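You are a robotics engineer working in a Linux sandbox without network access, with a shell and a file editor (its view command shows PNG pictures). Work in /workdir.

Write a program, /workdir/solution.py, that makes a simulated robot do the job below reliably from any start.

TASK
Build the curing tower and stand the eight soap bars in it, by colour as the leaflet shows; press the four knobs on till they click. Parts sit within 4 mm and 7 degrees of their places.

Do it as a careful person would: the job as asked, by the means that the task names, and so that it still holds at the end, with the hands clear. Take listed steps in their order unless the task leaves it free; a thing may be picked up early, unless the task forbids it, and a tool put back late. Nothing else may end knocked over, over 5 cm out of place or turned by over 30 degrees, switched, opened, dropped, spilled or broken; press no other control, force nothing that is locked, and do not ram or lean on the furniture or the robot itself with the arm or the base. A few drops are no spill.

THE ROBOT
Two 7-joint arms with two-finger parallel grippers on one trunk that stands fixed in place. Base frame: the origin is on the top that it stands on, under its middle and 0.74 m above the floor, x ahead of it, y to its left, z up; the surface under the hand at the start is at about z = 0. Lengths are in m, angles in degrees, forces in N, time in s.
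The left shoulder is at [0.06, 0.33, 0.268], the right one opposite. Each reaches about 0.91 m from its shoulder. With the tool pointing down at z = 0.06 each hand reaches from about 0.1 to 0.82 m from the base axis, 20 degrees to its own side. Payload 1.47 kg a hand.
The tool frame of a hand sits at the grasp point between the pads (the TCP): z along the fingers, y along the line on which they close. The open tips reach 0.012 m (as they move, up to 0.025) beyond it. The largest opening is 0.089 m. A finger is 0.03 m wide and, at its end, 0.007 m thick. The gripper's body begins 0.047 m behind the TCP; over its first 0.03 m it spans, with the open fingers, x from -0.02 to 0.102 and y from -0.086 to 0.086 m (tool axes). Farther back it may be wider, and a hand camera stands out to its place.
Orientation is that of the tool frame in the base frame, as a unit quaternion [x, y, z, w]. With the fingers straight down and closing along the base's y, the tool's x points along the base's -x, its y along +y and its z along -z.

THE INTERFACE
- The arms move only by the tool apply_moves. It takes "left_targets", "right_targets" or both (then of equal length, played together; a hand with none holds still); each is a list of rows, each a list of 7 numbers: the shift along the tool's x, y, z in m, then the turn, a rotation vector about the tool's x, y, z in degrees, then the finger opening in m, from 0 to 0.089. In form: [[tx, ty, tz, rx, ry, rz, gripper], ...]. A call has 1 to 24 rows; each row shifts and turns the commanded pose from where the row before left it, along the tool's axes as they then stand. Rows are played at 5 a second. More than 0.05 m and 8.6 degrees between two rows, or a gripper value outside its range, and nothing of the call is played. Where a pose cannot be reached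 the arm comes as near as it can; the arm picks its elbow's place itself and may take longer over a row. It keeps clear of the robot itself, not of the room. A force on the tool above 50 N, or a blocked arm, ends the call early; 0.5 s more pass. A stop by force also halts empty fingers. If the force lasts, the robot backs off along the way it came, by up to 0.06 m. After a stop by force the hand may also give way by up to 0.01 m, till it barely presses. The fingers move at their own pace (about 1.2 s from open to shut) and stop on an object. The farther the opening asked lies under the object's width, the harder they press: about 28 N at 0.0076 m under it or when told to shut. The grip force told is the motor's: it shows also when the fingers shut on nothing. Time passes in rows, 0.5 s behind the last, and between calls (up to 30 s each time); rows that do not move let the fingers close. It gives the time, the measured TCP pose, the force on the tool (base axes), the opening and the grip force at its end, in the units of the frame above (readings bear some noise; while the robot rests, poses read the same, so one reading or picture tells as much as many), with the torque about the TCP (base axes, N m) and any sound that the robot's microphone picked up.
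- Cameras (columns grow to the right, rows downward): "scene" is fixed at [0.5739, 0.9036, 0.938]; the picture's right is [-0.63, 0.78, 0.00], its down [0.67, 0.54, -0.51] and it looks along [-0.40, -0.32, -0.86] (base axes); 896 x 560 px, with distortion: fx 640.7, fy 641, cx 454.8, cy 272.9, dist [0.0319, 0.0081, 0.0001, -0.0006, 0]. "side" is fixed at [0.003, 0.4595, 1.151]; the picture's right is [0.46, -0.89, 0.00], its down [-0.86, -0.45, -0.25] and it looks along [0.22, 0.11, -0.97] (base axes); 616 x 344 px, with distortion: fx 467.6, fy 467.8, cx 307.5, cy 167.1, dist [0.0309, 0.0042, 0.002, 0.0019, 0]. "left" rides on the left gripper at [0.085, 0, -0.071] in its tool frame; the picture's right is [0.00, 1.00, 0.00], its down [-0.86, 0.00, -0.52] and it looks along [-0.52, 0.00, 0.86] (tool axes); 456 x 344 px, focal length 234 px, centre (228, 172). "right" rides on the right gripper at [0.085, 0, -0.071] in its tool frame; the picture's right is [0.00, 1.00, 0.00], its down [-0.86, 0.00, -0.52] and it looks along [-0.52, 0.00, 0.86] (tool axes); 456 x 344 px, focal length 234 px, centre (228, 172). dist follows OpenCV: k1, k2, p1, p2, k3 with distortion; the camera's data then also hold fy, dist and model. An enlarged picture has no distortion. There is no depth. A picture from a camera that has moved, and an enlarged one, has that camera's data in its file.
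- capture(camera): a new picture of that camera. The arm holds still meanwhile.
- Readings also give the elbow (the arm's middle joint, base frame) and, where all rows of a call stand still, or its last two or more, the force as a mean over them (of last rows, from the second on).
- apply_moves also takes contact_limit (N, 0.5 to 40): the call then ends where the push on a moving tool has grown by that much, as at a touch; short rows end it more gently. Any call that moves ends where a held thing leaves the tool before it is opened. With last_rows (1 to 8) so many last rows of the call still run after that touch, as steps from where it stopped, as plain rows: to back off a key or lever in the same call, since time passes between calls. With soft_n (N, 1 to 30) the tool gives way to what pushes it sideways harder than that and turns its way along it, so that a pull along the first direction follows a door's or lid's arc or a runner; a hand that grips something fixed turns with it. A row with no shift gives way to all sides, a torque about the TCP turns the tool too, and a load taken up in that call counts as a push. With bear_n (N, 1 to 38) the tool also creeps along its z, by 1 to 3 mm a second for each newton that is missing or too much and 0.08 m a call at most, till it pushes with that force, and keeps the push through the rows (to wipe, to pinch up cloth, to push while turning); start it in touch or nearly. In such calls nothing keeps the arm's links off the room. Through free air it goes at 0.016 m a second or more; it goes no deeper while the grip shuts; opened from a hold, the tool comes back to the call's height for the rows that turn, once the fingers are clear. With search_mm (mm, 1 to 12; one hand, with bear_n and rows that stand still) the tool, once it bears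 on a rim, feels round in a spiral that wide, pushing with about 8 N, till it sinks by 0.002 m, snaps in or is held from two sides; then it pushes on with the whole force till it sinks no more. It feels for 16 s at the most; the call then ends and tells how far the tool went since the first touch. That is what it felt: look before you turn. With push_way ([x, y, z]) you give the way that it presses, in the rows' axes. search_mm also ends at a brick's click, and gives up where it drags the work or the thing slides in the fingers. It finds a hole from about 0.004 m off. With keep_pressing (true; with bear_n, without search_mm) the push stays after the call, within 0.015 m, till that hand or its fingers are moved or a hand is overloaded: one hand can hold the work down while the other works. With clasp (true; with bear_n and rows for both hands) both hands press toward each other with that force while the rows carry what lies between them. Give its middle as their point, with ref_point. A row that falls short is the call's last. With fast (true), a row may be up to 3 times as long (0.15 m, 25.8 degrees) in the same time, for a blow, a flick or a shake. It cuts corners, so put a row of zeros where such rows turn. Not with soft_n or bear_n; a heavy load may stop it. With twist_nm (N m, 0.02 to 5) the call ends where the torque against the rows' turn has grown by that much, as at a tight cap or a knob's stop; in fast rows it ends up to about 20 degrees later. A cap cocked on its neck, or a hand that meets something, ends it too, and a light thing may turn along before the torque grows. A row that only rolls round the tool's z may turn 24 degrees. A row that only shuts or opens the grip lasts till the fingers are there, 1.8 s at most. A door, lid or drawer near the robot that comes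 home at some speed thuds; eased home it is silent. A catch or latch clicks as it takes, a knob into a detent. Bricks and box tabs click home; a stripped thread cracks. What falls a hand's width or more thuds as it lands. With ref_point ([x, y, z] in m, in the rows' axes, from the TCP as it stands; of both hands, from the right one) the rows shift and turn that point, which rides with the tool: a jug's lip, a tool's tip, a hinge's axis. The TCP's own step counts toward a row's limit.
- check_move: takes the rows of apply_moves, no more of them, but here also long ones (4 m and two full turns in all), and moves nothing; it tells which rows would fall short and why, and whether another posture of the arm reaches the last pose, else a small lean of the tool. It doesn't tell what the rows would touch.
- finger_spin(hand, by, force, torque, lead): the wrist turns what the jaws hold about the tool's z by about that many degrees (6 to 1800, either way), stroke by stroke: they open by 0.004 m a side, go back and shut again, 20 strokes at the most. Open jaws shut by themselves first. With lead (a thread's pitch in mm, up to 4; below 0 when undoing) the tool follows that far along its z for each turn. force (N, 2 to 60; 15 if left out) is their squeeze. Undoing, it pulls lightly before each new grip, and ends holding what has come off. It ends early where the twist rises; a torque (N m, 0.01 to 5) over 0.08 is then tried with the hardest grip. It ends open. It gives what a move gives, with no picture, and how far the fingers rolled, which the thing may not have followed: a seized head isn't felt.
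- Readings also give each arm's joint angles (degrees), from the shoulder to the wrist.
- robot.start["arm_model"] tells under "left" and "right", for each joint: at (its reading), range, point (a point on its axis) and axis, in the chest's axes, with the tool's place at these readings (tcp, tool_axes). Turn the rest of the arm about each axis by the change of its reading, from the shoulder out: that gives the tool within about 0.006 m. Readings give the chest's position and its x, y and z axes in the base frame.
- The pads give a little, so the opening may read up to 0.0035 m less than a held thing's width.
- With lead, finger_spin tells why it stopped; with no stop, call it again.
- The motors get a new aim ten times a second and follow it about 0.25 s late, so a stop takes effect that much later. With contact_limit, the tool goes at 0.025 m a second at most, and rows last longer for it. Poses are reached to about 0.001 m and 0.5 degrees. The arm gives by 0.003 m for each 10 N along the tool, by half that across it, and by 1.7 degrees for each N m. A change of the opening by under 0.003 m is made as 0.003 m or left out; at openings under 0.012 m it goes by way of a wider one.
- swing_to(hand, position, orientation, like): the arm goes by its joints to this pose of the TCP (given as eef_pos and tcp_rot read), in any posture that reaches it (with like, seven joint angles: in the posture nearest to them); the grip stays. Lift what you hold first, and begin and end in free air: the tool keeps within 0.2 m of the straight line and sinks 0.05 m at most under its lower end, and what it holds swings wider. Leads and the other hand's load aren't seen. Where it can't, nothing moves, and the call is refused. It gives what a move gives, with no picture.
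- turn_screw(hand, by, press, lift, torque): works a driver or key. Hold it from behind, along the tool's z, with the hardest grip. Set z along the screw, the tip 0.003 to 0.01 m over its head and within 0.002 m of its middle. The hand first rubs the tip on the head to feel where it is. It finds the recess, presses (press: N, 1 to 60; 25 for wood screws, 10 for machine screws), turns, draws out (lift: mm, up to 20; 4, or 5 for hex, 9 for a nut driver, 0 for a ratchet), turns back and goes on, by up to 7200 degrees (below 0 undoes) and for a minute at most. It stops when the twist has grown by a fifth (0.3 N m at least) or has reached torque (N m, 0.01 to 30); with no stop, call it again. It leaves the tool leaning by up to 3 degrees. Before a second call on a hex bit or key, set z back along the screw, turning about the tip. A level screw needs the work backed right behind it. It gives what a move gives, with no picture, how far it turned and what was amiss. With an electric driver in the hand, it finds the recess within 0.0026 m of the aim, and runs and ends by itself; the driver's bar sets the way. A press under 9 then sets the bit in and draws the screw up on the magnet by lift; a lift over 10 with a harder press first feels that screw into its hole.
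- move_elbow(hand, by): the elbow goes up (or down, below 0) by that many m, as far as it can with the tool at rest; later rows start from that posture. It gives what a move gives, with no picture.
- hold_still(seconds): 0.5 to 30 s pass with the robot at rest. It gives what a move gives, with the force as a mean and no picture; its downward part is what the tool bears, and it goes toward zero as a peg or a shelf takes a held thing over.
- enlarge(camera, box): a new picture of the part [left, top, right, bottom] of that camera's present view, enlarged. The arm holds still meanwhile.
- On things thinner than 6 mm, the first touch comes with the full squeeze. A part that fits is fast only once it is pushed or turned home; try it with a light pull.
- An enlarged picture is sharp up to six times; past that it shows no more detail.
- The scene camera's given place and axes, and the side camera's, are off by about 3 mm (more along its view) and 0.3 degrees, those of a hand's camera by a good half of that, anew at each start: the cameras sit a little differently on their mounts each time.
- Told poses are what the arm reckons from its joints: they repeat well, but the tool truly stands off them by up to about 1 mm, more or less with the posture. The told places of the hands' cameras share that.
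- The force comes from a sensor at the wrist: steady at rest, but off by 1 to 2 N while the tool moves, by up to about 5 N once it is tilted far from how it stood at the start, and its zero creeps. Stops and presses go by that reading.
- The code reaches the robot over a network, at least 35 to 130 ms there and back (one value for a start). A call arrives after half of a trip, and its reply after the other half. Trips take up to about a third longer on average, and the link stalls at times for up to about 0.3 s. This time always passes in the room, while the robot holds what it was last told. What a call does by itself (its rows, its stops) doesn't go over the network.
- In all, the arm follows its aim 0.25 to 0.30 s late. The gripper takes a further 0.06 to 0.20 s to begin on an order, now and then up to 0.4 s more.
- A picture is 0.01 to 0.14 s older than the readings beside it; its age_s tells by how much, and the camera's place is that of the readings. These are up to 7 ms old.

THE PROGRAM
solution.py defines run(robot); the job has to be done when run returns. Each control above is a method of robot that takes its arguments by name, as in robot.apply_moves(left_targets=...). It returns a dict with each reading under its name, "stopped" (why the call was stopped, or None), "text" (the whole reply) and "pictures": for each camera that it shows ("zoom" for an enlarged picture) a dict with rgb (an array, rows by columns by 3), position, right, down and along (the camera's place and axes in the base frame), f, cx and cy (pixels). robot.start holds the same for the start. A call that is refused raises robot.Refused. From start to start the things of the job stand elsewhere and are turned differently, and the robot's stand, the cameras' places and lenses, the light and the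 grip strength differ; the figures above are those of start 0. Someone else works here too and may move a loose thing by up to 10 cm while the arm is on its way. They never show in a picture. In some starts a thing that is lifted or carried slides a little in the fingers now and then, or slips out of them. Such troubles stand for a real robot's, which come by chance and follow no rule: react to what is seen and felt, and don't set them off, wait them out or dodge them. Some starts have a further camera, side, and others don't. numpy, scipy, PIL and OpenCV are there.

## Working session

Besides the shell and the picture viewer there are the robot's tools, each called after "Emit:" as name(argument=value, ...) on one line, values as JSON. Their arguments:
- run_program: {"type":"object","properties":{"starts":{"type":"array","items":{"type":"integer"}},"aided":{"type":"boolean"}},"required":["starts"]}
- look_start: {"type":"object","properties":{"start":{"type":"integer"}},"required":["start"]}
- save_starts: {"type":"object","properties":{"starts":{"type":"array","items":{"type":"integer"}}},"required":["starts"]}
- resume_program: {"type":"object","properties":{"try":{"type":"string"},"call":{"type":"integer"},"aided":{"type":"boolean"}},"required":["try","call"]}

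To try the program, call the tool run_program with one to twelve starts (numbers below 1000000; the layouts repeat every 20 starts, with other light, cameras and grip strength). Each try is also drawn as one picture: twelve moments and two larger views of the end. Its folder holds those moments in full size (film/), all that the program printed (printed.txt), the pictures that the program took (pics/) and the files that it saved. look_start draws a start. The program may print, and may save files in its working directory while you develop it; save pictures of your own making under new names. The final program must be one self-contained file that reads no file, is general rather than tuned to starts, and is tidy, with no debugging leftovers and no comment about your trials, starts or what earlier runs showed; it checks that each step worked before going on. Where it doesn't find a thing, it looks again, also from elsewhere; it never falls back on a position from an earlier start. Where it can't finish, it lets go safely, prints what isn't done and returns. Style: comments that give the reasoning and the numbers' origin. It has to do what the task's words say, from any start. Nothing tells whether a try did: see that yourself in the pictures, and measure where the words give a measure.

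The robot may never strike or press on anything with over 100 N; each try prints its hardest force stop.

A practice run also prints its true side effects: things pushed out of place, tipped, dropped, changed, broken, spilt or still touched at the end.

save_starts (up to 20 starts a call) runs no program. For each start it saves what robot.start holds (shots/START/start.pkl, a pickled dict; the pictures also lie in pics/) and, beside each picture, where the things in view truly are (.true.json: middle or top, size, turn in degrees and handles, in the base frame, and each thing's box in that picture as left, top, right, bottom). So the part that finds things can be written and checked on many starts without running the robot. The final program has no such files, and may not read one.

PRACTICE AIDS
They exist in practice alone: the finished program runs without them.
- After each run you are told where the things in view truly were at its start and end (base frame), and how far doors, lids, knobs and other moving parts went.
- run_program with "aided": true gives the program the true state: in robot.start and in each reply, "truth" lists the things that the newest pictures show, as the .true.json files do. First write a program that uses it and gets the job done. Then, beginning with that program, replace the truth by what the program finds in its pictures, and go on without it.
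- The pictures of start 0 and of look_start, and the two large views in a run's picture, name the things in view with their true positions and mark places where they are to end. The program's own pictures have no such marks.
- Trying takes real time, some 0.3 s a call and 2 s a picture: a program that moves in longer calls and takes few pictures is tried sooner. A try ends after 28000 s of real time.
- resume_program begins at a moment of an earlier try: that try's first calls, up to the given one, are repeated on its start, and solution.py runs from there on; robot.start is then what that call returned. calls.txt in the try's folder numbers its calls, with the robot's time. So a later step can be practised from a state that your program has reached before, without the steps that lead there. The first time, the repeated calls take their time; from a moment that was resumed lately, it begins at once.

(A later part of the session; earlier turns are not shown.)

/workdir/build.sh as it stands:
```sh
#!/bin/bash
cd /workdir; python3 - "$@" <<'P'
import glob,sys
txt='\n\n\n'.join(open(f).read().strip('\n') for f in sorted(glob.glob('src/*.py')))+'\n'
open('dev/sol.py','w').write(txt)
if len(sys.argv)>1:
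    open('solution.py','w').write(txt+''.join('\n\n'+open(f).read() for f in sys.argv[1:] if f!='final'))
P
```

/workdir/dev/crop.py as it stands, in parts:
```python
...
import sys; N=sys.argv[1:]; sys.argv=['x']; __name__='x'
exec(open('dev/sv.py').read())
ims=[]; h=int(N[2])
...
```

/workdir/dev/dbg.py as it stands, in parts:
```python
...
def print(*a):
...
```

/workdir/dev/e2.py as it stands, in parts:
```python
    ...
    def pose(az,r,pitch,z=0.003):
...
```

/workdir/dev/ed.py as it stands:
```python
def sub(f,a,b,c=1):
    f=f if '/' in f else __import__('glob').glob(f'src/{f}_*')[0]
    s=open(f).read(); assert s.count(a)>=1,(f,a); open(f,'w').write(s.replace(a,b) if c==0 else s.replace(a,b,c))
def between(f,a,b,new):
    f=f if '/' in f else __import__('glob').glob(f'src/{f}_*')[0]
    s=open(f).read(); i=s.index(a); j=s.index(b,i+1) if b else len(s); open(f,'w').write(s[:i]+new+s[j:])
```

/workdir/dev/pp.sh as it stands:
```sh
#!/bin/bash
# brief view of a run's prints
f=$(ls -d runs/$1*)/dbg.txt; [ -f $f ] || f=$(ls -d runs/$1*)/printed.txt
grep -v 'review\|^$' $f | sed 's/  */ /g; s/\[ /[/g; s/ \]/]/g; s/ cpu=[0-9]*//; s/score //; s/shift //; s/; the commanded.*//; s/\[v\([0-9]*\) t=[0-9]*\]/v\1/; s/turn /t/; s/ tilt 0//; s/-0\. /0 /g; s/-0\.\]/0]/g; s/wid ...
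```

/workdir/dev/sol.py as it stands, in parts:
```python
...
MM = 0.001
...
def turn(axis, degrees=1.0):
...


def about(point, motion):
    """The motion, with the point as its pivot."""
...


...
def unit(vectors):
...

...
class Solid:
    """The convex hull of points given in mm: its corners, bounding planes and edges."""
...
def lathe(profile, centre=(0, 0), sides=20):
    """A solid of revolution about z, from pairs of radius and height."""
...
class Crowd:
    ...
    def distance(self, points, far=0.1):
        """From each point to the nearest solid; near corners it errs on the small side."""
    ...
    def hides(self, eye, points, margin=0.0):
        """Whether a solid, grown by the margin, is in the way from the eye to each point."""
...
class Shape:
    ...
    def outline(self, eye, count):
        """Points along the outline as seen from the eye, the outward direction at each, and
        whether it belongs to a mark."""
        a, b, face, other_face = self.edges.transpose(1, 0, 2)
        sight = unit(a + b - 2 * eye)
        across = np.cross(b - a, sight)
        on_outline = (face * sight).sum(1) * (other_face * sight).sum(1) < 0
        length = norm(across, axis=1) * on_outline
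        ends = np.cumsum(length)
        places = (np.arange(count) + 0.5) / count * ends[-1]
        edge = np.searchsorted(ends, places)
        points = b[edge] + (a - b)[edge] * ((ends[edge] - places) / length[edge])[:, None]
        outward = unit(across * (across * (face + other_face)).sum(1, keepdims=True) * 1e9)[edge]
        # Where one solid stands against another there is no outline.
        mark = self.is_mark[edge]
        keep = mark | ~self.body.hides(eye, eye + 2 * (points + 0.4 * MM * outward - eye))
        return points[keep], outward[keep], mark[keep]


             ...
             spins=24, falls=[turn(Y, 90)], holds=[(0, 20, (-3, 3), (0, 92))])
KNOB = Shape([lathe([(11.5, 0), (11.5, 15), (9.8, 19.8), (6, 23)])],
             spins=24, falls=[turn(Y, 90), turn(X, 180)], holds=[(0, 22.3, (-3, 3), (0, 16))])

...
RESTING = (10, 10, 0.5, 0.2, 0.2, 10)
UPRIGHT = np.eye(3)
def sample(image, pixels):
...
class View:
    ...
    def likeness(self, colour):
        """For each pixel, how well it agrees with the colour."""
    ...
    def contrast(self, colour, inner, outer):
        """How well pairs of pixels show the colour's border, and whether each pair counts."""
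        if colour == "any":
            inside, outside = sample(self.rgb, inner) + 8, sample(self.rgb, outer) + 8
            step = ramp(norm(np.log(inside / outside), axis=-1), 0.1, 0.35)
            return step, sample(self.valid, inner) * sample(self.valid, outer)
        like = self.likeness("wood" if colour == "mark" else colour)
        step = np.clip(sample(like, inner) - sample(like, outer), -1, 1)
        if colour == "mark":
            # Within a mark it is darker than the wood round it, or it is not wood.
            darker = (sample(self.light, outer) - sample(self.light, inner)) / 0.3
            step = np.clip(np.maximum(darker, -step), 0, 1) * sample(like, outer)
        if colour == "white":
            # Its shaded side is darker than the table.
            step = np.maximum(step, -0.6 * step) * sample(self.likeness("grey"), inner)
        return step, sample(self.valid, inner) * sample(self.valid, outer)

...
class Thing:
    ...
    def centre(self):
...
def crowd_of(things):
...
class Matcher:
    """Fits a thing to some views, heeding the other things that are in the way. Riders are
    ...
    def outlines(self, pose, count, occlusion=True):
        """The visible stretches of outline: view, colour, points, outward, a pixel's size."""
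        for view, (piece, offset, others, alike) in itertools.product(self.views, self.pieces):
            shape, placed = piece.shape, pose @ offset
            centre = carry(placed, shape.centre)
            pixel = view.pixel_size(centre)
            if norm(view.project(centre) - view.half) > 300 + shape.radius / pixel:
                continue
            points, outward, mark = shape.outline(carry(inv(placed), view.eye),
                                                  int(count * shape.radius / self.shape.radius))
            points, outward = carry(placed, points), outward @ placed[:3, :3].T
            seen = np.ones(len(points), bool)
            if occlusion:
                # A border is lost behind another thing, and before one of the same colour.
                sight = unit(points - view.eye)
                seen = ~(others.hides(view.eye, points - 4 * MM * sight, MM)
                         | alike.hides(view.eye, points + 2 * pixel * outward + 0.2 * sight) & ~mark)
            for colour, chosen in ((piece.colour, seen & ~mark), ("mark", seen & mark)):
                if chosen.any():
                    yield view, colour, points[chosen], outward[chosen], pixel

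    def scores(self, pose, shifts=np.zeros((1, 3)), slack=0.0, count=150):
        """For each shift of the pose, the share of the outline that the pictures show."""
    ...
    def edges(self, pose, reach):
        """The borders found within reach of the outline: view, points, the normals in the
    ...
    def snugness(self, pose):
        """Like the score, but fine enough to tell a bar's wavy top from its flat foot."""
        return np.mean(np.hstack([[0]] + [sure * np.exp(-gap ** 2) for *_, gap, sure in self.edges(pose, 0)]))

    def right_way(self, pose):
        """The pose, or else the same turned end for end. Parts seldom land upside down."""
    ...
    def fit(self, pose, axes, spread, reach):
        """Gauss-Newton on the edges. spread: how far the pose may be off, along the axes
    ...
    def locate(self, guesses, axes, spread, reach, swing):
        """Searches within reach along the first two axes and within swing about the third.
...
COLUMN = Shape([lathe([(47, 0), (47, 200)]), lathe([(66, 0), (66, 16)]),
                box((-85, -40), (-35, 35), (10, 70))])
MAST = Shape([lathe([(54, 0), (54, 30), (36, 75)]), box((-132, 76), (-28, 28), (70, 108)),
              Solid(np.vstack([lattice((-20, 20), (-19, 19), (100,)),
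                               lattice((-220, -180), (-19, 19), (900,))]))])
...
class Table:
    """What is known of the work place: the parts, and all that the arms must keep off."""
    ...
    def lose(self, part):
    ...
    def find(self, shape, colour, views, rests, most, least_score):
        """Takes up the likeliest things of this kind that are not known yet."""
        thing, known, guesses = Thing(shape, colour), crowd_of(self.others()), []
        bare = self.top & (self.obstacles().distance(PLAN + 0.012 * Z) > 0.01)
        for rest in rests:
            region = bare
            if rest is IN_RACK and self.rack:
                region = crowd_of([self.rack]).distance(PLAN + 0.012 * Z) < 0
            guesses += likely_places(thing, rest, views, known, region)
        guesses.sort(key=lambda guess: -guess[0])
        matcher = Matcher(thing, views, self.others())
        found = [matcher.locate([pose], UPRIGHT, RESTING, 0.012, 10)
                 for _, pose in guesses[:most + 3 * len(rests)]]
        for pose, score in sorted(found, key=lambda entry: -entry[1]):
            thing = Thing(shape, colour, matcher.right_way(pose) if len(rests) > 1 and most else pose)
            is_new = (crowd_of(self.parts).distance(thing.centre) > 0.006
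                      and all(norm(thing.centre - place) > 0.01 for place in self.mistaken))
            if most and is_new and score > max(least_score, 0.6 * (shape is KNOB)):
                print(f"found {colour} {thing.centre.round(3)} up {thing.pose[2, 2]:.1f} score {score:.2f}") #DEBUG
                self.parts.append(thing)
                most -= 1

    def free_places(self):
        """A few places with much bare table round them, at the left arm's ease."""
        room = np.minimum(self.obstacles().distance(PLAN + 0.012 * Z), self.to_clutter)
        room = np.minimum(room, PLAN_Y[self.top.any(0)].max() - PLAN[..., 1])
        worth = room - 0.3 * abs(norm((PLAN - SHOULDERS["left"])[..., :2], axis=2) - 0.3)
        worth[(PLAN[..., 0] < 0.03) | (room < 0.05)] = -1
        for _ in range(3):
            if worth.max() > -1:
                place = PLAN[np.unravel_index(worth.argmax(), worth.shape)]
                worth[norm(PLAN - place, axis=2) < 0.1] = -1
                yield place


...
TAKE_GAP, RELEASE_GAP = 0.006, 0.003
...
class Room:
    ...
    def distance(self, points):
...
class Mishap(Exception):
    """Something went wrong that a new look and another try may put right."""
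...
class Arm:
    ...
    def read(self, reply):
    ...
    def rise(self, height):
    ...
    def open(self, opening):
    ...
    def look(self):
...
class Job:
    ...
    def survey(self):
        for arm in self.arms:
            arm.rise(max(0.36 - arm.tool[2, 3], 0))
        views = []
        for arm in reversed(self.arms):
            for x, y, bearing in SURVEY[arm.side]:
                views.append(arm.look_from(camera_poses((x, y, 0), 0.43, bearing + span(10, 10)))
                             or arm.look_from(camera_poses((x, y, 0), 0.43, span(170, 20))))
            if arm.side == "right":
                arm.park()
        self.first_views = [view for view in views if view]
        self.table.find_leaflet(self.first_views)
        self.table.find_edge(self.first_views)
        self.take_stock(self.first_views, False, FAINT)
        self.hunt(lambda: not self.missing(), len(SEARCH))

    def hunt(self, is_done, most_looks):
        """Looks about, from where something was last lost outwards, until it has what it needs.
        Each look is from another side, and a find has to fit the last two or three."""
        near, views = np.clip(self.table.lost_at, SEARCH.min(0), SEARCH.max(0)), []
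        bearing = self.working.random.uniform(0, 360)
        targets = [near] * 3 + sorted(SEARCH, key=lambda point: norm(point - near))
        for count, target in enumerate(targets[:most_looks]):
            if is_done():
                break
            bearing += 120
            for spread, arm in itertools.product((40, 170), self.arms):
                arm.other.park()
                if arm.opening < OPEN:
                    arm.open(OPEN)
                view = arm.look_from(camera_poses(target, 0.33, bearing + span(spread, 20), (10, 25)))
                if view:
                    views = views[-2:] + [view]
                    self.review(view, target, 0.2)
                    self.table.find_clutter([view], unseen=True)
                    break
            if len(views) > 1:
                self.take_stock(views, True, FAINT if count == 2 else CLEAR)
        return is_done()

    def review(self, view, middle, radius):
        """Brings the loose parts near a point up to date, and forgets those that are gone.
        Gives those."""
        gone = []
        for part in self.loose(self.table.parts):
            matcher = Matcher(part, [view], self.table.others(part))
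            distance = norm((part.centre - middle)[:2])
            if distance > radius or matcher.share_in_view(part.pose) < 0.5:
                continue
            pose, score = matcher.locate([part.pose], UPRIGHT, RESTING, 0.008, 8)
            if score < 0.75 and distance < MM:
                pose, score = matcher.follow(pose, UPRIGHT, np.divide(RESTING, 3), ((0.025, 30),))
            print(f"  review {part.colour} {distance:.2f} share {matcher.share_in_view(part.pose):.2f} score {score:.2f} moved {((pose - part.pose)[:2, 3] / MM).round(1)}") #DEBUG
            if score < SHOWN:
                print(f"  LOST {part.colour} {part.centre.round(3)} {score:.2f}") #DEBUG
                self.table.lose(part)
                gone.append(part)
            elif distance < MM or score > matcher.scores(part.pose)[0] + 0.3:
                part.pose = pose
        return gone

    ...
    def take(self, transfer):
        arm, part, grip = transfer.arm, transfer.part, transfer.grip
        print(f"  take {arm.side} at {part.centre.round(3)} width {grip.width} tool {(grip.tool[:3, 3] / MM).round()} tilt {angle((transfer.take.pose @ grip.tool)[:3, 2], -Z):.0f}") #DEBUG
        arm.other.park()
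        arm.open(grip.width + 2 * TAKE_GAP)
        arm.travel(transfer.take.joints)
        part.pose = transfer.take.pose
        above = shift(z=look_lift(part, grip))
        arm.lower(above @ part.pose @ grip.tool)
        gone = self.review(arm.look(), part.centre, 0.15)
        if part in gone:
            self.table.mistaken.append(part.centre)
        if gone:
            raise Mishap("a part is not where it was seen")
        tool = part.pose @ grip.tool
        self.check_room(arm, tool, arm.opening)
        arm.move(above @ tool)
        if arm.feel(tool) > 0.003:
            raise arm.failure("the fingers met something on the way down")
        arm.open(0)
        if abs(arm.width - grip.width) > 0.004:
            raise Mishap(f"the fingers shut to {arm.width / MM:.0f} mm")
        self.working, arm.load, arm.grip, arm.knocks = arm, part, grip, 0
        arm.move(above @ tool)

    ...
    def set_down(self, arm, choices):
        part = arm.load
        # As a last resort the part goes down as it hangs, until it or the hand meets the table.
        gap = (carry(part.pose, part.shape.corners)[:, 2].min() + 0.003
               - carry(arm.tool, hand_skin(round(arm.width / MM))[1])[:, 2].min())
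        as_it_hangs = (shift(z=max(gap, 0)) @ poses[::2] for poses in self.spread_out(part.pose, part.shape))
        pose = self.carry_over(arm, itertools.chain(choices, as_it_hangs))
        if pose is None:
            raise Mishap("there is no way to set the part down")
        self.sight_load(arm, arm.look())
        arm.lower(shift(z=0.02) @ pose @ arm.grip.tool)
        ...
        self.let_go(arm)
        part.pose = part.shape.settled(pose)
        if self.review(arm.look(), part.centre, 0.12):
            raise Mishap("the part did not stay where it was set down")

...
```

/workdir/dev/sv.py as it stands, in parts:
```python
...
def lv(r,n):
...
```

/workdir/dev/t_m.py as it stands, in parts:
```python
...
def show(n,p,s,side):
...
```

View /tmp/a.png

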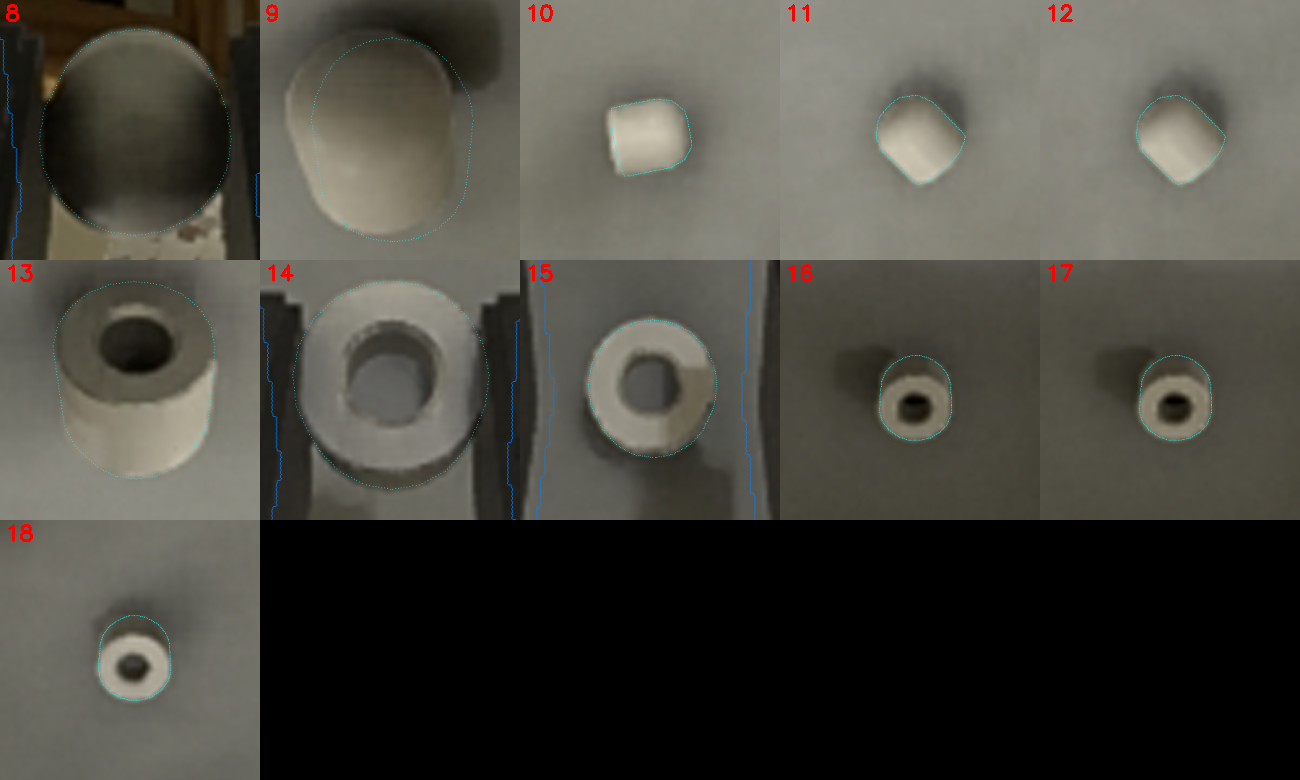

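```bash
cd /workdir; export OMP_NUM_THREADS=1; python3 - <<'P'
exec(open('dev/ed.py').read())
sub('c',"""(9.8, 19.8), (6, 23)])],
             spins=24,""","""(9.8, 19.8), (6, 23)])], marks=[lathe([(5.2, 0), (5.2, 0.1)])],
             spins=24,""")
sub('c',"""        keep = mark | ~self.body.hides(eye, eye + 2 * (points + 0.4 * MM * outward - eye))
""","""        ray_ends = np.where(mark[:, None], points + 3 * MM * unit(eye - points),
                            eye + 2 * (points + 0.4 * MM * outward - eye))
        keep = ~self.body.hides(eye, ray_ends)
""")
sub('c',"# Where one solid stands against another there is no outline.","# Where one solid stands against another there is no outline, and a mark on the far\n        # side does not show.")
sub('d',"""        like = self.likeness("wood" if colour == "mark" else colour)
        step = np.clip(sample(like, inner) - sample(like, outer), -1, 1)
        if colour == "mark":
            # Within a mark it is darker than the wood round it, or it is not wood.
""","""        like = self.likeness(colour.removeprefix("mark on "))
        step = np.clip(sample(like, inner) - sample(like, outer), -1, 1)
        if colour.startswith("mark"):
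            # Within a mark it is darker than round it, or of another colour.
""")
sub('d',"""            for colour, chosen in ((piece.colour, seen & ~mark), ("mark", seen & mark)):""","""            ground = "grey" if shape is KNOB else "wood"
            for colour, chosen in ((piece.colour, seen & ~mark), (f"mark on {ground}", seen & mark)):""")
P
./build.sh dev/dbg.py; cat > /tmp/x.py <<'E'
import sys; sys.argv=['x']; __name__='x'
exec(open('dev/sv.py').read())
def test(r,ns,c,col,k=None):
    V=[lv(r,n) for n in ns]; T=lv(r,k or ns[-1]).things; p=min([t for t in T if t.colour==col and t.shape is KNOB],key=lambda t:norm(t.centre[:2]-c)); M=Matcher(p,V,[t for t in T if t is not p])
    sp=RESTING; a=M.locate([p.pose],UPRIGHT,sp,.008,8)[0]; b=M.fit(a@about(p.shape.centre,turn(X,180)),UPRIGHT,sp,.004)
    print(r,ns,col,f'up {a[2,2]:.0f} score {M.scores(a)[0]:.2f} {M.scores(b)[0]:.2f} snug {M.snugness(a):.3f} {M.snugness(b):.3f}')
    return V,T,p
test('018_start41',[46],(.085,.102),'white'); test('018_start44',[60],(.418,.229),'white'); test('020_start41',[7],(.4,.02),'white'); test('020_start41',[1,2,4],(.4,.02),'white',7); test('020_start41',[1,2,4],(.3,-.05),'white',7)
for ns in ([9],[10,11],[13],[15],[16,17],[17,18]): test('020_start41',ns,(.032,.612) if ns[0]<14 else (.339,.047),'white')
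for ns,c in (([10,11,12],(.032,.612)),([16,17,18],(.339,.047))):
    V,T,p=test('020_start41',ns,c,'white'); W=Table(); d=V[0].d; W.no_go=[Solid(x/MM) for x in d['no_go']]; W.top=d['top']; W.parts=[t for t in T if t is not p and t.shape not in (COLUMN,MAST)]
    W.find(KNOB,'white',V,KNOB.rests,1,.6); print(W.parts[-1].pose[:3,2],p.pose[:3,2])
E
python3 /tmp/x.py
```

```text
018_start41 [46] white up 1 score 0.70 0.49 snug 0.468 0.353
018_start44 [60] white up 1 score 0.77 0.49 snug 0.518 0.221
020_start41 [7] white up 1 score 0.98 0.66 snug 0.726 0.488
020_start41 [1, 2, 4] white up 1 score 0.75 0.62 snug 0.368 0.195
020_start41 [1, 2, 4] white up 1 score 0.84 0.55 snug 0.512 0.249
020_start41 [9] white up -0 score 0.53 0.47 snug 0.395 0.334
020_start41 [10, 11] white up -0 score 0.91 0.78 snug 0.656 0.524
020_start41 [13] white up 0 score 0.64 0.37 snug 0.483 0.239
020_start41 [15] white up -1 score 0.97 0.97 snug 0.689 0.724
020_start41 [16, 17] white up -1 score 0.85 0.78 snug 0.715 0.624
020_start41 [17, 18] white up -1 score 0.82 0.69 snug 0.665 0.438
020_start41 [10, 11, 12] white up -0 score 0.87 0.75 snug 0.614 0.508
found white [0.03 0.61 0.01] up 1.0 score 0.91
[ 0. -0.  1.] [ 0.74  0.67 -0.  ]
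020_start41 [16, 17, 18] white up -1 score 0.83 0.72 snug 0.680 0.495
found white [0.34 0.05 0.01] up -1.0 score 0.83
[-0. -0. -1.] [ 0. -0. -1.]
```

```bash
cd /workdir; export OMP_NUM_THREADS=1; python3 - <<'P'
exec(open('dev/ed.py').read())
sub('d','''        """Like the score, but fine enough to tell a bar's wavy top from its flat foot."""
        return np.mean(np.hstack([[0]] + [sure * np.exp(-gap ** 2) for *_, gap, sure in self.edges(pose, 0)]))
''','''        """Evidence for the pose that is fine enough to tell a bar's wavy top from its foot:
        each bit of outline speaks for it if it lies right on an edge, and else against it."""
        return sum((sure * np.exp(-gap ** 2) - 0.3).sum()
                   for *_, gap, sure in self.edges(pose, 0)) / (200 * len(self.views))
''')
between('e',"        for pose, score in sorted(found","    def free_places(",'''        found = [(pose, score) for pose, score in found if score > max(least_score, 0.6 * (shape is KNOB))]
        if len(rests) > 1:
            poses = [matcher.right_way(pose) for pose, _ in found]
            found = [(pose, matcher.snugness(pose)) for pose in poses]
        for pose, score in sorted(found, key=lambda entry: -entry[1]):
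            thing = Thing(shape, colour, pose)
            is_new = (crowd_of(self.parts).distance(thing.centre) > 0.006
                      and all(norm(thing.centre - place) > 0.01 for place in self.mistaken))
            if most and is_new:
                print(f"found {colour} {thing.centre.round(3)} up {thing.pose[2, 2]:.1f} score {score:.2f}") #DEBUG
                self.parts.append(thing)
                most -= 1

''')
sub('i','''        if self.review(arm.look(), part.centre, 0.12):
''','''        if arm.knocks:
            self.table.lose(part)
            raise Mishap("the part was set down, to be looked at and taken anew")
        if self.review(arm.look(), part.centre, 0.12):
''')
sub('i','''            raise Mishap(f"the fingers shut to''','''            self.table.lose(part)
            raise Mishap(f"the fingers shut to''')
sub('i',"(10, 25)))","(12, 28)))")
sub('i','''        for arm in self.arms:
            if not arm.load and arm.opening < arm.width + MM < 0.08:
                arm.open(arm.width + 2 * RELEASE_GAP)
''','''        for arm in self.arms:
            if not arm.load and arm.opening < arm.width + MM < 0.08:
                arm.open(arm.width + 2 * RELEASE_GAP)
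            if not arm.load and arm.tool[2, 3] < 0.2:
                arm.rise(0.06)
''')
P
./build.sh dev/dbg.py; python3 /tmp/x.py | tail -12
```

```text
020_start41 [9] white up -0 score 0.53 0.47 snug 0.072 0.035
020_start41 [10, 11] white up -0 score 0.91 0.78 snug 0.284 0.225
020_start41 [13] white up 0 score 0.64 0.37 snug 0.185 -0.044
020_start41 [15] white up -1 score 0.97 0.97 snug 0.392 0.300
020_start41 [16, 17] white up -1 score 0.85 0.78 snug 0.417 0.237
020_start41 [17, 18] white up -1 score 0.82 0.69 snug 0.367 0.101
020_start41 [10, 11, 12] white up -0 score 0.87 0.75 snug 0.249 0.209
found white [0.03 0.61 0.01] up 1.0 score 0.09
[ 0. -0.  1.] [ 0.74  0.67 -0.  ]
020_start41 [16, 17, 18] white up -1 score 0.83 0.72 snug 0.381 0.142
found white [0.34 0.05 0.01] up -1.0 score 0.38
[-0. -0. -1.] [ 0. -0. -1.]
```

```bash
cd /workdir; export OMP_NUM_THREADS=1; python3 - <<'P'
exec(open('dev/ed.py').read())
sub('e',"""        found = [matcher.locate([pose], UPRIGHT, RESTING, 0.012, 10)
""","""        # A knob's patch is too small to tell which way it lies.
        found = [matcher.locate([pose], UPRIGHT, RESTING, 0.012, 180 if shape is KNOB else 10)
""")
P
./build.sh dev/dbg.py; time python3 /tmp/x.py | tail -5
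```

```text
found white [0.03 0.61 0.01] up 1.0 score 0.09
[ 0. -0.  1.] [ 0.74  0.67 -0.  ]
020_start41 [16, 17, 18] white up -1 score 0.83 0.72 snug 0.381 0.142
found white [0.34 0.05 0.01] up -1.0 score 0.38
[-0. -0. -1.] [ 0. -0. -1.]
real	0m10.898s
user	0m10.484s
sys	0m0.408s
```

Emit:
run_program(starts=[41,43,44,45,46,47], aided=true)

```text
start 41: the program ran to its end; ended at 842 s after 521 calls; force stops 0; side effects: none; picture: runs/021_start41/film.png
truly, at the start (base frame, m): tower base middle [0.213, 0.293, 0.017], turned -92.0 degrees; slatted shelf middle [0.375, 0.29, 0.019], turned 106.0 degrees; tower post middle [0.21, 0.114, 0.066], turned -82.0 degrees; tower post middle [0.217, 0.062, 0.066], turned -82.0 degrees; tower post middle [0.224, 0.011, 0.066], turned -82.0 degrees; tower post middle [0.231, -0.041, 0.066], turned -82.0 degrees; purple soap bar middle [0.003, 0.429, 0.024], turned 44.0 degrees; green soap bar middle [0.364, 0.49, 0.024], turned -72.0 degrees; green soap bar middle [0.061, 0.516, 0.024], turned 137.0 degrees; purple soap bar middle [0.321, 0.558, 0.024], turned -56.0 degrees; yellow soap bar middle [0.198, 0.49, 0.024], turned -83.0 degrees; pink soap bar middle [0.372, 0.638, 0.024], turned 66.0 degrees; pink soap bar middle [0.17, 0.549, 0.024], turned -73.0 degrees; yellow soap bar middle [0.279, 0.461, 0.024], turned -94.0 degrees; post knob middle [0.417, 0.117, 0.012], turned 23.0 degrees; post knob middle [0.295, -0.048, 0.012], turned 150.0 degrees
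truly, at the end (base frame, m): tower base middle [0.213, 0.293, 0.017], turned -92.0 degrees; slatted shelf middle [0.212, 0.293, 0.123], turned 88.0 degrees; tower post middle [0.24, 0.184, 0.072], turned -71.0 degrees; tower post middle [0.177, 0.186, 0.072], turned -73.0 degrees; tower post middle [0.248, 0.4, 0.072], turned -10.0 degrees; tower post middle [0.185, 0.402, 0.072], turned -25.0 degrees; purple soap bar middle [0.216, 0.359, 0.041], turned -92.0 degrees; green soap bar middle [0.212, 0.269, 0.041], turned 88.0 degrees; green soap bar middle [0.214, 0.317, 0.041], turned 87.0 degrees; purple soap bar middle [0.21, 0.228, 0.041], turned 88.0 degrees; yellow soap bar middle [0.209, 0.226, 0.137], turned -92.0 degrees; pink soap bar middle [0.213, 0.317, 0.137], turned 88.0 degrees; pink soap bar middle [0.211, 0.269, 0.137], turned -92.0 degrees; yellow soap bar middle [0.215, 0.359, 0.137], turned -92.0 degrees; post knob middle [0.185, 0.402, 0.132], turned 170.0 degrees; post knob middle [0.177, 0.186, 0.132], turned 163.0 degrees
knob: seen from close by, there is no room for the hand
The tower is complete.
time 842 looks 80 cpu 135

start 43: the program ran to its end; ended at 943 s after 470 calls; force stops 0; side effects: none; picture: runs/021_start43/film.png
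truly, at the start (base frame, m): tower base middle [0.224, 0.396, 0.017], turned 84.0 degrees; slatted shelf middle [0.385, 0.509, 0.019], turned 89.0 degrees; tower post middle [0.201, 0.209, 0.066], turned -96.0 degrees; tower post middle [0.195, 0.157, 0.066], turned -96.0 degrees; tower post middle [0.19, 0.105, 0.066], turned -96.0 degrees; tower post middle [0.184, 0.054, 0.066], turned -96.0 degrees; purple soap bar middle [0.02, 0.497, 0.024], turned -121.0 degrees; green soap bar middle [0.2, 0.681, 0.024], turned -101.0 degrees; green soap bar middle [0.179, 0.748, 0.024], turned 3.0 degrees; purple soap bar middle [0.319, 0.668, 0.024], turned -88.0 degrees; yellow soap bar middle [0.102, 0.565, 0.024], turned -99.0 degrees; pink soap bar middle [0.29, 0.73, 0.024], turned -55.0 degrees; pink soap bar middle [0.131, 0.667, 0.024], turned -1.0 degrees; yellow soap bar middle [0.258, 0.58, 0.024], turned -121.0 degrees; post knob middle [0.259, 0.223, 0.012], turned 54.0 degrees; post knob middle [0.321, 0.297, 0.012], turned 2.0 degrees
truly, at the end (base frame, m): tower base middle [0.224, 0.396, 0.017], turned 84.0 degrees; slatted shelf middle [0.224, 0.396, 0.123], turned 83.0 degrees; tower post middle [0.243, 0.285, 0.072], turned -28.0 degrees; tower post middle [0.181, 0.292, 0.072], turned -57.0 degrees; tower post middle [0.266, 0.499, 0.072], turned 3.0 degrees; tower post middle [0.205, 0.507, 0.072], turned 22.0 degrees; purple soap bar middle [0.217, 0.331, 0.041], turned 84.0 degrees; green soap bar middle [0.221, 0.371, 0.041], turned -96.0 degrees; green soap bar middle [0.227, 0.419, 0.041], turned 84.0 degrees; purple soap bar middle [0.231, 0.462, 0.041], turned -96.0 degrees; yellow soap bar middle [0.102, 0.565, 0.024], turned -99.0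 degrees; pink soap bar middle [0.29, 0.73, 0.024], turned -55.0 degrees; pink soap bar middle [0.131, 0.667, 0.024], turned -1.0 degrees; yellow soap bar middle [0.258, 0.58, 0.024], turned -121.0 degrees; post knob middle [0.259, 0.223, 0.012], turned 54.0 degrees; post knob middle [0.321, 0.297, 0.012], turned 2.0 degrees
knob: a part is not where it was seen
knob: a part is not where it was seen
knob: a part is not where it was seen
knob: a part is not where it was seen
knob: a part is not where it was seen
knob: seen from close by, there is no room for the hand
knob: a swing was refused: it found no way there; nothing moved
knob: a swing was refused: it found no way there; nothing moved
knob: a swing was refused: it found no way there; nothing moved
knob: a swing was refused: it found no way there; nothing moved
knob: the fingers shut to 0 mm
knob: seen from close by, there is no room for the hand
knob: seen from close by, there is no room for the hand
knob: seen from close by, there is no room for the hand
knob: the hand cannot get at the part
knob: the hand cannot get at the part
knob: the hand cannot get at the part
knob: the hand cannot get at the part
Not done: knob, knob, yellow bar, pink bar, pink bar, yellow bar
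time 943 looks 74 cpu 924

start 44: the program ran to its end; ended at 663 s after 374 calls; force stops 0; side effects: tw knob1 is still touched; picture: runs/021_start44/film.png
truly, at the start (base frame, m): tower base middle [0.243, 0.391, 0.017], turned -93.0 degrees; slatted shelf middle [0.403, 0.537, 0.019], turned 94.0 degrees; tower post middle [0.288, 0.189, 0.066], turned -118.0 degrees; tower post middle [0.264, 0.144, 0.066], turned -118.0 degrees; tower post middle [0.239, 0.098, 0.066], turned -118.0 degrees; tower post middle [0.215, 0.052, 0.066], turned -118.0 degrees; purple soap bar middle [0.13, 0.526, 0.024], turned -150.0 degrees; green soap bar middle [0.208, 0.577, 0.024], turned -94.0 degrees; green soap bar middle [0.047, 0.724, 0.024], turned -112.0 degrees; purple soap bar middle [0.297, 0.638, 0.024], turned -79.0 degrees; yellow soap bar middle [0.087, 0.612, 0.024], turned -109.0 degrees; pink soap bar middle [0.258, 0.704, 0.024], turned -78.0 degrees; pink soap bar middle [0.178, 0.652, 0.024], turned 67.0 degrees; yellow soap bar middle [0.302, 0.555, 0.024], turned -89.0 degrees; post knob middle [0.106, 0.421, 0.012], turned -73.0 degrees; post knob middle [0.102, 0.207, 0.012], turned 177.0 degrees
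truly, at the end (base frame, m): tower base middle [0.243, 0.392, 0.017], turned -92.0 degrees; slatted shelf middle [0.243, 0.393, 0.123], turned 87.0 degrees; tower post middle [0.269, 0.283, 0.072], turned -90.0 degrees; tower post middle [0.207, 0.286, 0.072], turned -60.0 degrees; tower post middle [0.278, 0.498, 0.072], turned -105.0 degrees; tower post middle [0.217, 0.501, 0.072], turned 9.0 degrees; purple soap bar middle [0.24, 0.327, 0.041], turned 87.0 degrees; green soap bar middle [0.242, 0.367, 0.041], turned -93.0 degrees; green soap bar middle [0.243, 0.416, 0.041], turned 87.0 degrees; purple soap bar middle [0.245, 0.458, 0.041], turned -93.0 degrees; yellow soap bar middle [0.087, 0.612, 0.024], turned -109.0 degrees; pink soap bar middle [0.258, 0.704, 0.024], turned -78.0 degrees; pink soap bar middle [0.178, 0.652, 0.024], turned 67.0 degrees; yellow soap bar middle [0.302, 0.555, 0.024], turned -89.0 degrees; post knob middle [0.106, 0.421, 0.012], turned -73.0 degrees; post knob middle [0.286, 0.068, 0.22], turned -141.0 degrees
green bar: the part slipped out of the fingers
knob: a swing was refused: it found no way there; nothing moved
knob: a swing was refused: it found no way there; nothing moved
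knob: a swing was refused: it found no way there; nothing moved
knob: a swing was refused: it found no way there; nothing moved
knob: a swing was refused: it found no way there; nothing moved
knob: a swing was refused: it found no way there; nothing moved
knob: a swing was refused: it found no way there; nothing moved
knob: a swing was refused: it found no way there; nothing moved
Not done: knob, knob, yellow bar, pink bar, pink bar, yellow bar
time 660 looks 57 cpu 168

start 45: the program ran to its end; ended at 616 s after 379 calls; force stops 0; side effects: tw knob2 is still touched; picture: runs/021_start45/film.png
truly, at the start (base frame, m): tower base middle [0.215, 0.2, 0.017], turned -90.0 degrees; slatted shelf middle [0.381, 0.207, 0.019], turned -96.0 degrees; tower post middle [0.26, 0.007, 0.066], turned -94.0 degrees; tower post middle [0.256, -0.044, 0.066], turned -94.0 degrees; tower post middle [0.252, -0.096, 0.066], turned -94.0 degrees; tower post middle [0.248, -0.148, 0.066], turned -94.0 degrees; purple soap bar middle [0.201, 0.375, 0.024], turned -94.0 degrees; green soap bar middle [0.413, 0.441, 0.024], turned -88.0 degrees; green soap bar middle [0.165, 0.547, 0.024], turned -98.0 degrees; purple soap bar middle [0.268, 0.447, 0.024], turned 111.0 degrees; yellow soap bar middle [0.155, 0.426, 0.024], turned -101.0 degrees; pink soap bar middle [0.357, 0.539, 0.024], turned -34.0 degrees; pink soap bar middle [0.188, 0.489, 0.024], turned -78.0 degrees; yellow soap bar middle [0.315, 0.383, 0.024], turned -95.0 degrees; post knob middle [0.05, -0.161, 0.012], turned 11.0 degrees; post knob middle [0.338, 0.031, 0.012], turned -24.0 degrees
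truly, at the end (base frame, m): tower base middle [0.215, 0.2, 0.017], turned -90.0 degrees; slatted shelf middle [0.215, 0.2, 0.123], turned -90.0 degrees; tower post middle [0.246, 0.092, 0.072], turned -80.0 degrees; tower post middle [0.184, 0.092, 0.072], turned -79.0 degrees; tower post middle [0.246, 0.307, 0.072], turned -79.0 degrees; tower post middle [0.184, 0.308, 0.072], turned -50.0 degrees; purple soap bar middle [0.215, 0.266, 0.041], turned -91.0 degrees; green soap bar middle [0.214, 0.176, 0.041], turned -90.0 degrees; green soap bar middle [0.215, 0.224, 0.041], turned -90.0 degrees; purple soap bar middle [0.215, 0.134, 0.041], turned 90.0 degrees; yellow soap bar middle [0.155, 0.426, 0.024], turned -101.0 degrees; pink soap bar middle [0.357, 0.539, 0.024], turned -34.0 degrees; pink soap bar middle [0.188, 0.489, 0.024], turned -78.0 degrees; yellow soap bar middle [0.315, 0.383, 0.024], turned -95.0 degrees; post knob middle [0.246, 0.307, 0.132], turned -20.0 degrees; post knob middle [0.246, 0.092, 0.132], turned -24.0 degrees
knob: a swing was refused: it found no way there; nothing moved
knob: a swing was refused: it found no way there; nothing moved
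knob: a swing was refused: it found no way there; nothing moved
knob: a swing was refused: it found no way there; nothing moved
knob: a swing was refused: it found no way there; nothing moved
knob: a swing was refused: it found no way there; nothing moved
knob: a swing was refused: it found no way there; nothing moved
knob: a swing was refused: it found no way there; nothing moved
Not done: knob, yellow bar, pink bar, pink bar, yellow bar
time 612 looks 54 cpu 128

start 46: the program ran to its end; ended at 1052 s after 611 calls; force stops 0; side effects: none; picture: runs/021_start46/film.png
truly, at the start (base frame, m): tower base middle [0.207, 0.298, 0.017], turned -91.0 degrees; slatted shelf middle [0.343, 0.3, 0.019], turned -90.0 degrees; tower post middle [0.21, 0.103, 0.066], turned -72.0 degrees; tower post middle [0.226, 0.054, 0.066], turned -72.0 degrees; tower post middle [0.242, 0.005, 0.066], turned -72.0 degrees; tower post middle [0.258, -0.045, 0.066], turned -72.0 degrees; purple soap bar middle [0.076, 0.425, 0.024], turned -84.0 degrees; green soap bar middle [0.378, 0.458, 0.024], turned 90.0 degrees; green soap bar middle [0.062, 0.609, 0.024], turned -124.0 degrees; purple soap bar middle [0.365, 0.552, 0.024], turned -64.0 degrees; yellow soap bar middle [0.212, 0.525, 0.024], turned -110.0 degrees; pink soap bar middle [0.273, 0.582, 0.024], turned -78.0 degrees; pink soap bar middle [0.157, 0.59, 0.024], turned -92.0 degrees; yellow soap bar middle [0.301, 0.5, 0.024], turned -87.0 degrees; post knob middle [0.408, 0.119, 0.012], turned -46.0 degrees; post knob middle [0.042, 0.121, 0.012], turned -9.0 degrees
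truly, at the end (base frame, m): tower base middle [0.205, 0.297, 0.017], turned -91.0 degrees; slatted shelf middle [0.206, 0.297, 0.123], turned -91.0 degrees; tower post middle [0.235, 0.188, 0.072], turned -39.0 degrees; tower post middle [0.173, 0.19, 0.072], turned -147.0 degrees; tower post middle [0.239, 0.405, 0.072], turned 8.0 degrees; tower post middle [0.176, 0.406, 0.072], turned 18.0 degrees; purple soap bar middle [0.207, 0.363, 0.041], turned -91.0 degrees; green soap bar middle [0.206, 0.274, 0.041], turned 89.0 degrees; green soap bar middle [0.206, 0.322, 0.041], turned 89.0 degrees; purple soap bar middle [0.205, 0.232, 0.041], turned 89.0 degrees; yellow soap bar middle [0.208, 0.363, 0.137], turned -91.0 degrees; pink soap bar middle [0.206, 0.272, 0.137], turned -91.0 degrees; pink soap bar middle [0.207, 0.321, 0.137], turned -91.0 degrees; yellow soap bar middle [0.205, 0.231, 0.137], turned -91.0 degrees; post knob middle [0.173, 0.19, 0.132], turned -18.0 degrees; post knob middle [0.239, 0.405, 0.132], turned 108.0 degrees
green bar: the part slipped out of the fingers
green bar: the part sits askew
green bar: the part sits askew
The tower is complete.
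time 1052 looks 95 cpu 187

start 47: the program ran to its end; ended at 16 s after 7 calls; force stops 0; side effects: none; picture: runs/021_start47/film.png
truly, at the start (base frame, m): tower base middle [0.196, 0.39, 0.017], turned -94.0 degrees; slatted shelf middle [0.385, 0.385, 0.019], turned -96.0 degrees; tower post middle [0.23, 0.199, 0.066], turned -91.0 degrees; tower post middle [0.229, 0.147, 0.066], turned -91.0 degrees; tower post middle [0.228, 0.095, 0.066], turned -91.0 degrees; tower post middle [0.228, 0.043, 0.066], turned -91.0 degrees; purple soap bar middle [0.115, 0.582, 0.024], turned -62.0 degrees; green soap bar middle [0.332, 0.626, 0.024], turned 101.0 degrees; green soap bar middle [0.15, 0.679, 0.024], turned -111.0 degrees; purple soap bar middle [0.306, 0.706, 0.024], turned -85.0 degrees; yellow soap bar middle [0.207, 0.608, 0.024], turned -58.0 degrees; pink soap bar middle [0.425, 0.722, 0.024], turned 157.0 degrees; pink soap bar middle [0.237, 0.702, 0.024], turned -30.0 degrees; yellow soap bar middle [0.33, 0.564, 0.024], turned -103.0 degrees; post knob middle [-0.026, 0.162, 0.012], turned -147.0 degrees; post knob middle [0.369, 0.169, 0.012], turned -169.0 degrees
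truly, at the end (base frame, m): tower base middle [0.196, 0.39, 0.017], turned -94.0 degrees; slatted shelf middle [0.385, 0.385, 0.019], turned -96.0 degrees; tower post middle [0.23, 0.199, 0.066], turned -91.0 degrees; tower post middle [0.229, 0.147, 0.066], turned -91.0 degrees; tower post middle [0.228, 0.095, 0.066], turned -91.0 degrees; tower post middle [0.228, 0.043, 0.066], turned -91.0 degrees; purple soap bar middle [0.115, 0.582, 0.024], turned -62.0 degrees; green soap bar middle [0.332, 0.626, 0.024], turned 101.0 degrees; green soap bar middle [0.15, 0.679, 0.024], turned -111.0 degrees; purple soap bar middle [0.306, 0.706, 0.024], turned -85.0 degrees; yellow soap bar middle [0.207, 0.608, 0.024], turned -58.0 degrees; pink soap bar middle [0.425, 0.722, 0.024], turned 157.0 degrees; pink soap bar middle [0.237, 0.702, 0.024], turned -30.0 degrees; yellow soap bar middle [0.33, 0.564, 0.024], turned -103.0 degrees; post knob middle [-0.026, 0.162, 0.012], turned -147.0 degrees; post knob middle [0.369, 0.169, 0.012], turned -169.0 degrees
survey: there is no free way
survey: there is no free way
survey: there is no free way
purple bar: there is no free way
purple bar: there is no free way
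purple bar: there is no free way
purple bar: there is no free way
purple bar: there is no free way
purple bar: there is no free way
purple bar: there is no free way
purple bar: there is no free way
Not done: purple bar, green bar, green bar, purple bar, post, post, post, post, shelf, knob, knob, knob, knob,
time 16 looks 0 cpu 9
```

```bash
cd /workdir; grep -h REFUSED runs/021*/dbg.txt | uniq -c | head -12; dev/pp.sh 021_start43 600 | grep -v '^== p\|^== g' | cut -c1-330 | head -40 | tail -27; cat runs/021_start47/log.txt | cut -c1-700 | head -6
```

```text
      1   REFUSED [20.0, -14.0, 3.0, 150.0, 1.0, 44.0, -37.0] [56.0, -95.0, -25.0, 173.0, -26.0, 102.0, 2.0]
      1   REFUSED [20.0, -14.0, 3.0, 150.0, 1.0, 44.0, -37.0] [59.0, -92.0, -22.0, 167.0, -23.0, 104.0, 33.0]
      1   REFUSED [20.0, -14.0, 3.0, 150.0, 1.0, 44.0, -37.0] [59.0, -92.0, -22.0, 167.0, -23.0, 104.0, 63.0]
      1   REFUSED [20.0, -14.0, 3.0, 150.0, 1.0, 44.0, -37.0] [60.0, -92.0, -23.0, 167.0, -23.0, 104.0, -71.0]
      1   REFUSED [108.0, -57.0, -32.0, 164.0, 106.0, -40.0, -84.0] [63.0, -51.0, -25.0, 162.0, 68.0, -8.0, -57.0]
      1   REFUSED [108.0, -57.0, -32.0, 164.0, 106.0, -40.0, -84.0] [62.0, -50.0, -24.0, 162.0, 69.0, -7.0, -48.0]
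      1   REFUSED [108.0, -57.0, -32.0, 164.0, 106.0, -40.0, -84.0] [62.0, -50.0, -24.0, 162.0, 69.0, -7.0, -68.0]
      1   REFUSED [108.0, -57.0, -32.0, 164.0, 106.0, -40.0, -84.0] [62.0, -50.0, -24.0, 162.0, 69.0, -7.0, -38.0]
      1   REFUSED [108.0, -57.0, -32.0, 164.0, 106.0, -40.0, -84.0] [62.0, -50.0, -24.0, 162.0, 69.0, -7.0, -78.0]
      1   REFUSED [108.0, -57.0, -32.0, 164.0, 106.0, -40.0, -84.0] [62.0, -50.0, -24.0, 162.0, 69.0, -7.0, -88.0]
      1   REFUSED [108.0, -57.0, -32.0, 164.0, 106.0, -40.0, -84.0] [55.0, -50.0, -17.0, 162.0, 74.0, -7.0, -52.0]
      1   REFUSED [108.0, -57.0, -32.0, 164.0, 106.0, -40.0, -84.0] [55.0, -50.0, -17.0, 162.0, 74.0, -7.0, -62.0]
found white [0.259 0.224 0.012] up 1.0 0.77
found white [0.322 0.299 0.012] up 1.0 0.70
found yellow [0.258 0.58 0.024] up 1.0 0.94
found yellow [0.102 0.565 0.024] up 1.0 0.92
found pink [0.29 0.73 0.024] up 1.0 0.95
found pink [0.131 0.667 0.024] up 1.0 0.88
== shelf [0. 0.] take left at [0.385 0.51 0.008] w1 tool [0. 0. 44.] | v41 | v42 TRUE [-0.4 0.2 0.4] | load 1.39 [0 -0.1 0] t-0.1 | tower 0.80 [-0.2 1.3 0.] t0.03 | v43 TRUE [-0.3 0.5 0.8] | load 1.50 [0 0. 0] t0.1 | tower 0.77 [-0.1 0.1 0.] t-0.04 | touch at [0 0.4 0.5] | v44 | tower 0.82 [-0.2 0.3 0.1] t0.02 | seated 0.85 0.84
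== knob [-0.108 -0.031] take left at [0.278 0.13 0.012] w223 tool [0. 0. 27.] | v45 | LOST white [0.259 0.224 0.012] 0.30 |
knob: a part is not where it was seen v46 | v47 |
found white [0.259 0.224 0.012] up 1.0 0.21 take left at [0.277 0.13 0.012] w223 tool [0. 0. 27.] | v48 | LOST white [0.259 0.224 0.012] 0.33 |
knob: a part is not where it was seen v49 | v50 |
found white [0.259 0.224 0.012] up 1.0 0.18 take left at [0.278 0.13 0.012] w223 tool [0. 0. 27.] | v51 | LOST white [0.259 0.224 0.012] 0.32 |
knob: a part is not where it was seen v52 | v53 |
found white [0.259 0.223 0.012] up 1.0 0.15 take left at [0.278 0.13 0.012] w223 tool [0. 0. 27.] | v54 | LOST white [0.259 0.223 0.012] 0.22 |
knob: a part is not where it was seen v55 | v56 | LOST white [0.322 0.299 0.012] 0.34 | v57 |
found white [0.259 0.224 0.012] up 1.0 0.09 v58 |
found white [0.302 -0.185 0.011] up -0.0 0.05 take left at [0.278 0.13 0.012] w223 tool [0. 0. 27.] | v59 | LOST white [0.259 0.224 0.012] 0.25 |
knob: a part is not where it was seen v60 | v61 |
found white [0.321 0.297 0.012] up 1.0 0.17 take left at [0.278 0.13 0.012] w223 tool [0. 0. 27.] | v62 | v63 | load 1.10 [0. 0.4 0.] t-0.0 | tower 0.76 [-0.4 0 0.1] t-0.15 | v64 | load 1.10 [0. 0. 0.] t-0.1 | tower 0.77 [-0.3 0. 0] t-0.05 | touch at [0.8 0.4 2.5] | knob top at [0.3 -0.4 2.4] | heard snap apply_moves | pressed 2
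== knob [-0.108 0.031] take left at [0.321 0.297 0.012] w223 tool [-2. 0. 29.] tilt 8 | v65 |
knob: seen from close by, there is no room for the hand take left at [0.38 0.19 0.012] w223 tool [0. 0. 29.] | v66 | REFUSED [20.0, -14.0, 3.0, 150.0, 1.0, 44.0, -37.0] [56.0, -95.0, -25.0, 173.0, -26.0, 102.0, 2.0] |
knob: a swing was refused: it found no way there; nothing moved REFUSED [20.0, -14.0, 3.0, 150.0, 1.0, 44.0, -37.0] [59.0, -92.0, -22.0, 167.0, -23.0, 104.0, 33.0] |
knob: a swing was refused: it found no way there; nothing moved REFUSED [20.0, -14.0, 3.0, 150.0, 1.0, 44.0, -37.0] [59.0, -92.0, -22.0, 167.0, -23.0, 104.0, 63.0] |
knob: a swing was refused: it found no way there; nothing moved REFUSED [20.0, -14.0, 3.0, 150.0, 1.0, 44.0, -37.0] [60.0, -92.0, -23.0, 167.0, -23.0, 104.0, -71.0] |
knob: a swing was refused: it found no way there; nothing moved v67 | load 1.02 [0. -0.1 0] t-0.1 | tower 0.79 [0.8 -0.3 -0.1] t-0.05 | v68 | load 0.95 [0 -0.1 0] t0.0 | tower 0.63 [-0.3 -0.3 -0.1] t0.06 | touch at [0.6 0.3 2.6] | knob top at [1.1 0 2.5] | heard snap apply_moves | pressed 20 [2.2 -0.6 0.9] | MISS [-1.6 0.8 -10.5
== knob [0.108 -0.031] take left at [0.308 0.324 0.012] w223 tool [-10. 0. 29.] tilt 8 | v69 |
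knob: the fingers shut to 0 mm v70 | v71 |
apply_moves {'left_targets': (1, [-0.0, 0.0, -0.0066, -0.0, -0.0, 0.0], 0.089)}
    'time_s: 0.9\nleft_eef_pos: [0.0687, 0.7305, 0.3599]\nleft_tcp_rot: [0.001, 1.0, 0.0, 0.001]\nleft_wrist_force: [-0.2, -0.1, -0.1]\nleft_wrist_torque: [0.0, -0.02, 0.0]\nleft_grip_width: 0.0888\nleft_grip_force: 0.0\nleft_joint angles: [-86.3, -14.8, -2.2, 110.7, -0.5, 84.1, 91.6]\nleft_elbow: [0.0562, 0.3059, 0.565]\nright_eef_pos: [0.6656, -0.3295, 0.2168]\nright_tcp_rot: [0.001, 1.0, 0.0, 0.001]\nright_wrist_force: [0.0, -0.1, 0.0]\nright_wrist_torque: [0.01, 0.0, 0.0]\nright_grip_width: 0.0888\nright_grip_force: 0.0\nright_joint angles: [-39.8, 40.5, 58.5, 80.6, -34.5, 77.7, -160.3]\nright_elbow: [0.251, -' None ']'
apply_moves {'right_targets': (8, [-0.0003, 0.0, -0.1432, -0.0, -0.0, 0.0], 0.089)}
    'time_s: 3.1\nleft_eef_pos: [0.0688, 0.7307, 0.3603]\nleft_tcp_rot: [0.001, 1.0, 0.0, 0.001]\nleft_wrist_force: [-0.1, 0.0, 0.0]\nleft_wrist_torque: [0.0, -0.02, 0.0]\nleft_grip_width: 0.0888\nleft_grip_force: 0.0\nleft_joint angles: [-86.3, -14.8, -2.2, 110.6, -0.5, 84.1, 91.6]\nleft_elbow: [0.0562, 0.3059, 0.565]\nright_eef_pos: [0.6656, -0.33, 0.3596]\nright_tcp_rot: [0.001, 1.0, 0.001, 0.001]\nright_wrist_force: [0.0, 0.1, -0.2]\nright_wrist_torque: [-0.03, -0.01, 0.0]\nright_grip_width: 0.0888\nright_grip_force: 0.0\nright_joint angles: [-26.6, 40.3, 55.9, 50.4, -33.1, 101.8, -165.8]\nright_elbow: [0.269,' None ']'
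apply_moves {'left_targets': (1, [-0.0, 0.0, -0.0001, -0.0, -0.0, 0.0], 0.089)}
    'time_s: 5.4\nleft_eef_pos: [0.0687, 0.7307, 0.3602]\nleft_tcp_rot: [0.001, 1.0, 0.0, 0.001]\nleft_wrist_force: [-0.2, 0.2, 0.1]\nleft_wrist_torque: [-0.03, -0.03, 0.0]\nleft_grip_width: 0.0888\nleft_grip_force: 0.1\nleft_joint angles: [-86.3, -14.8, -2.2, 110.6, -0.5, 84.1, 91.6]\nleft_elbow: [0.0562, 0.3059, 0.565]\nright_eef_pos: [0.6655, -0.33, 0.3598]\nright_tcp_rot: [0.001, 1.0, 0.0, 0.001]\nright_wrist_force: [0.0, 0.2, 0.1]\nright_wrist_torque: [-0.03, 0.0, 0.0]\nright_grip_width: 0.0888\nright_grip_force: 0.1\nright_joint angles: [-26.5, 40.3, 55.9, 50.4, -33.2, 101.8, -165.8]\nright_elbow: [0.269, -0' None ']'
```

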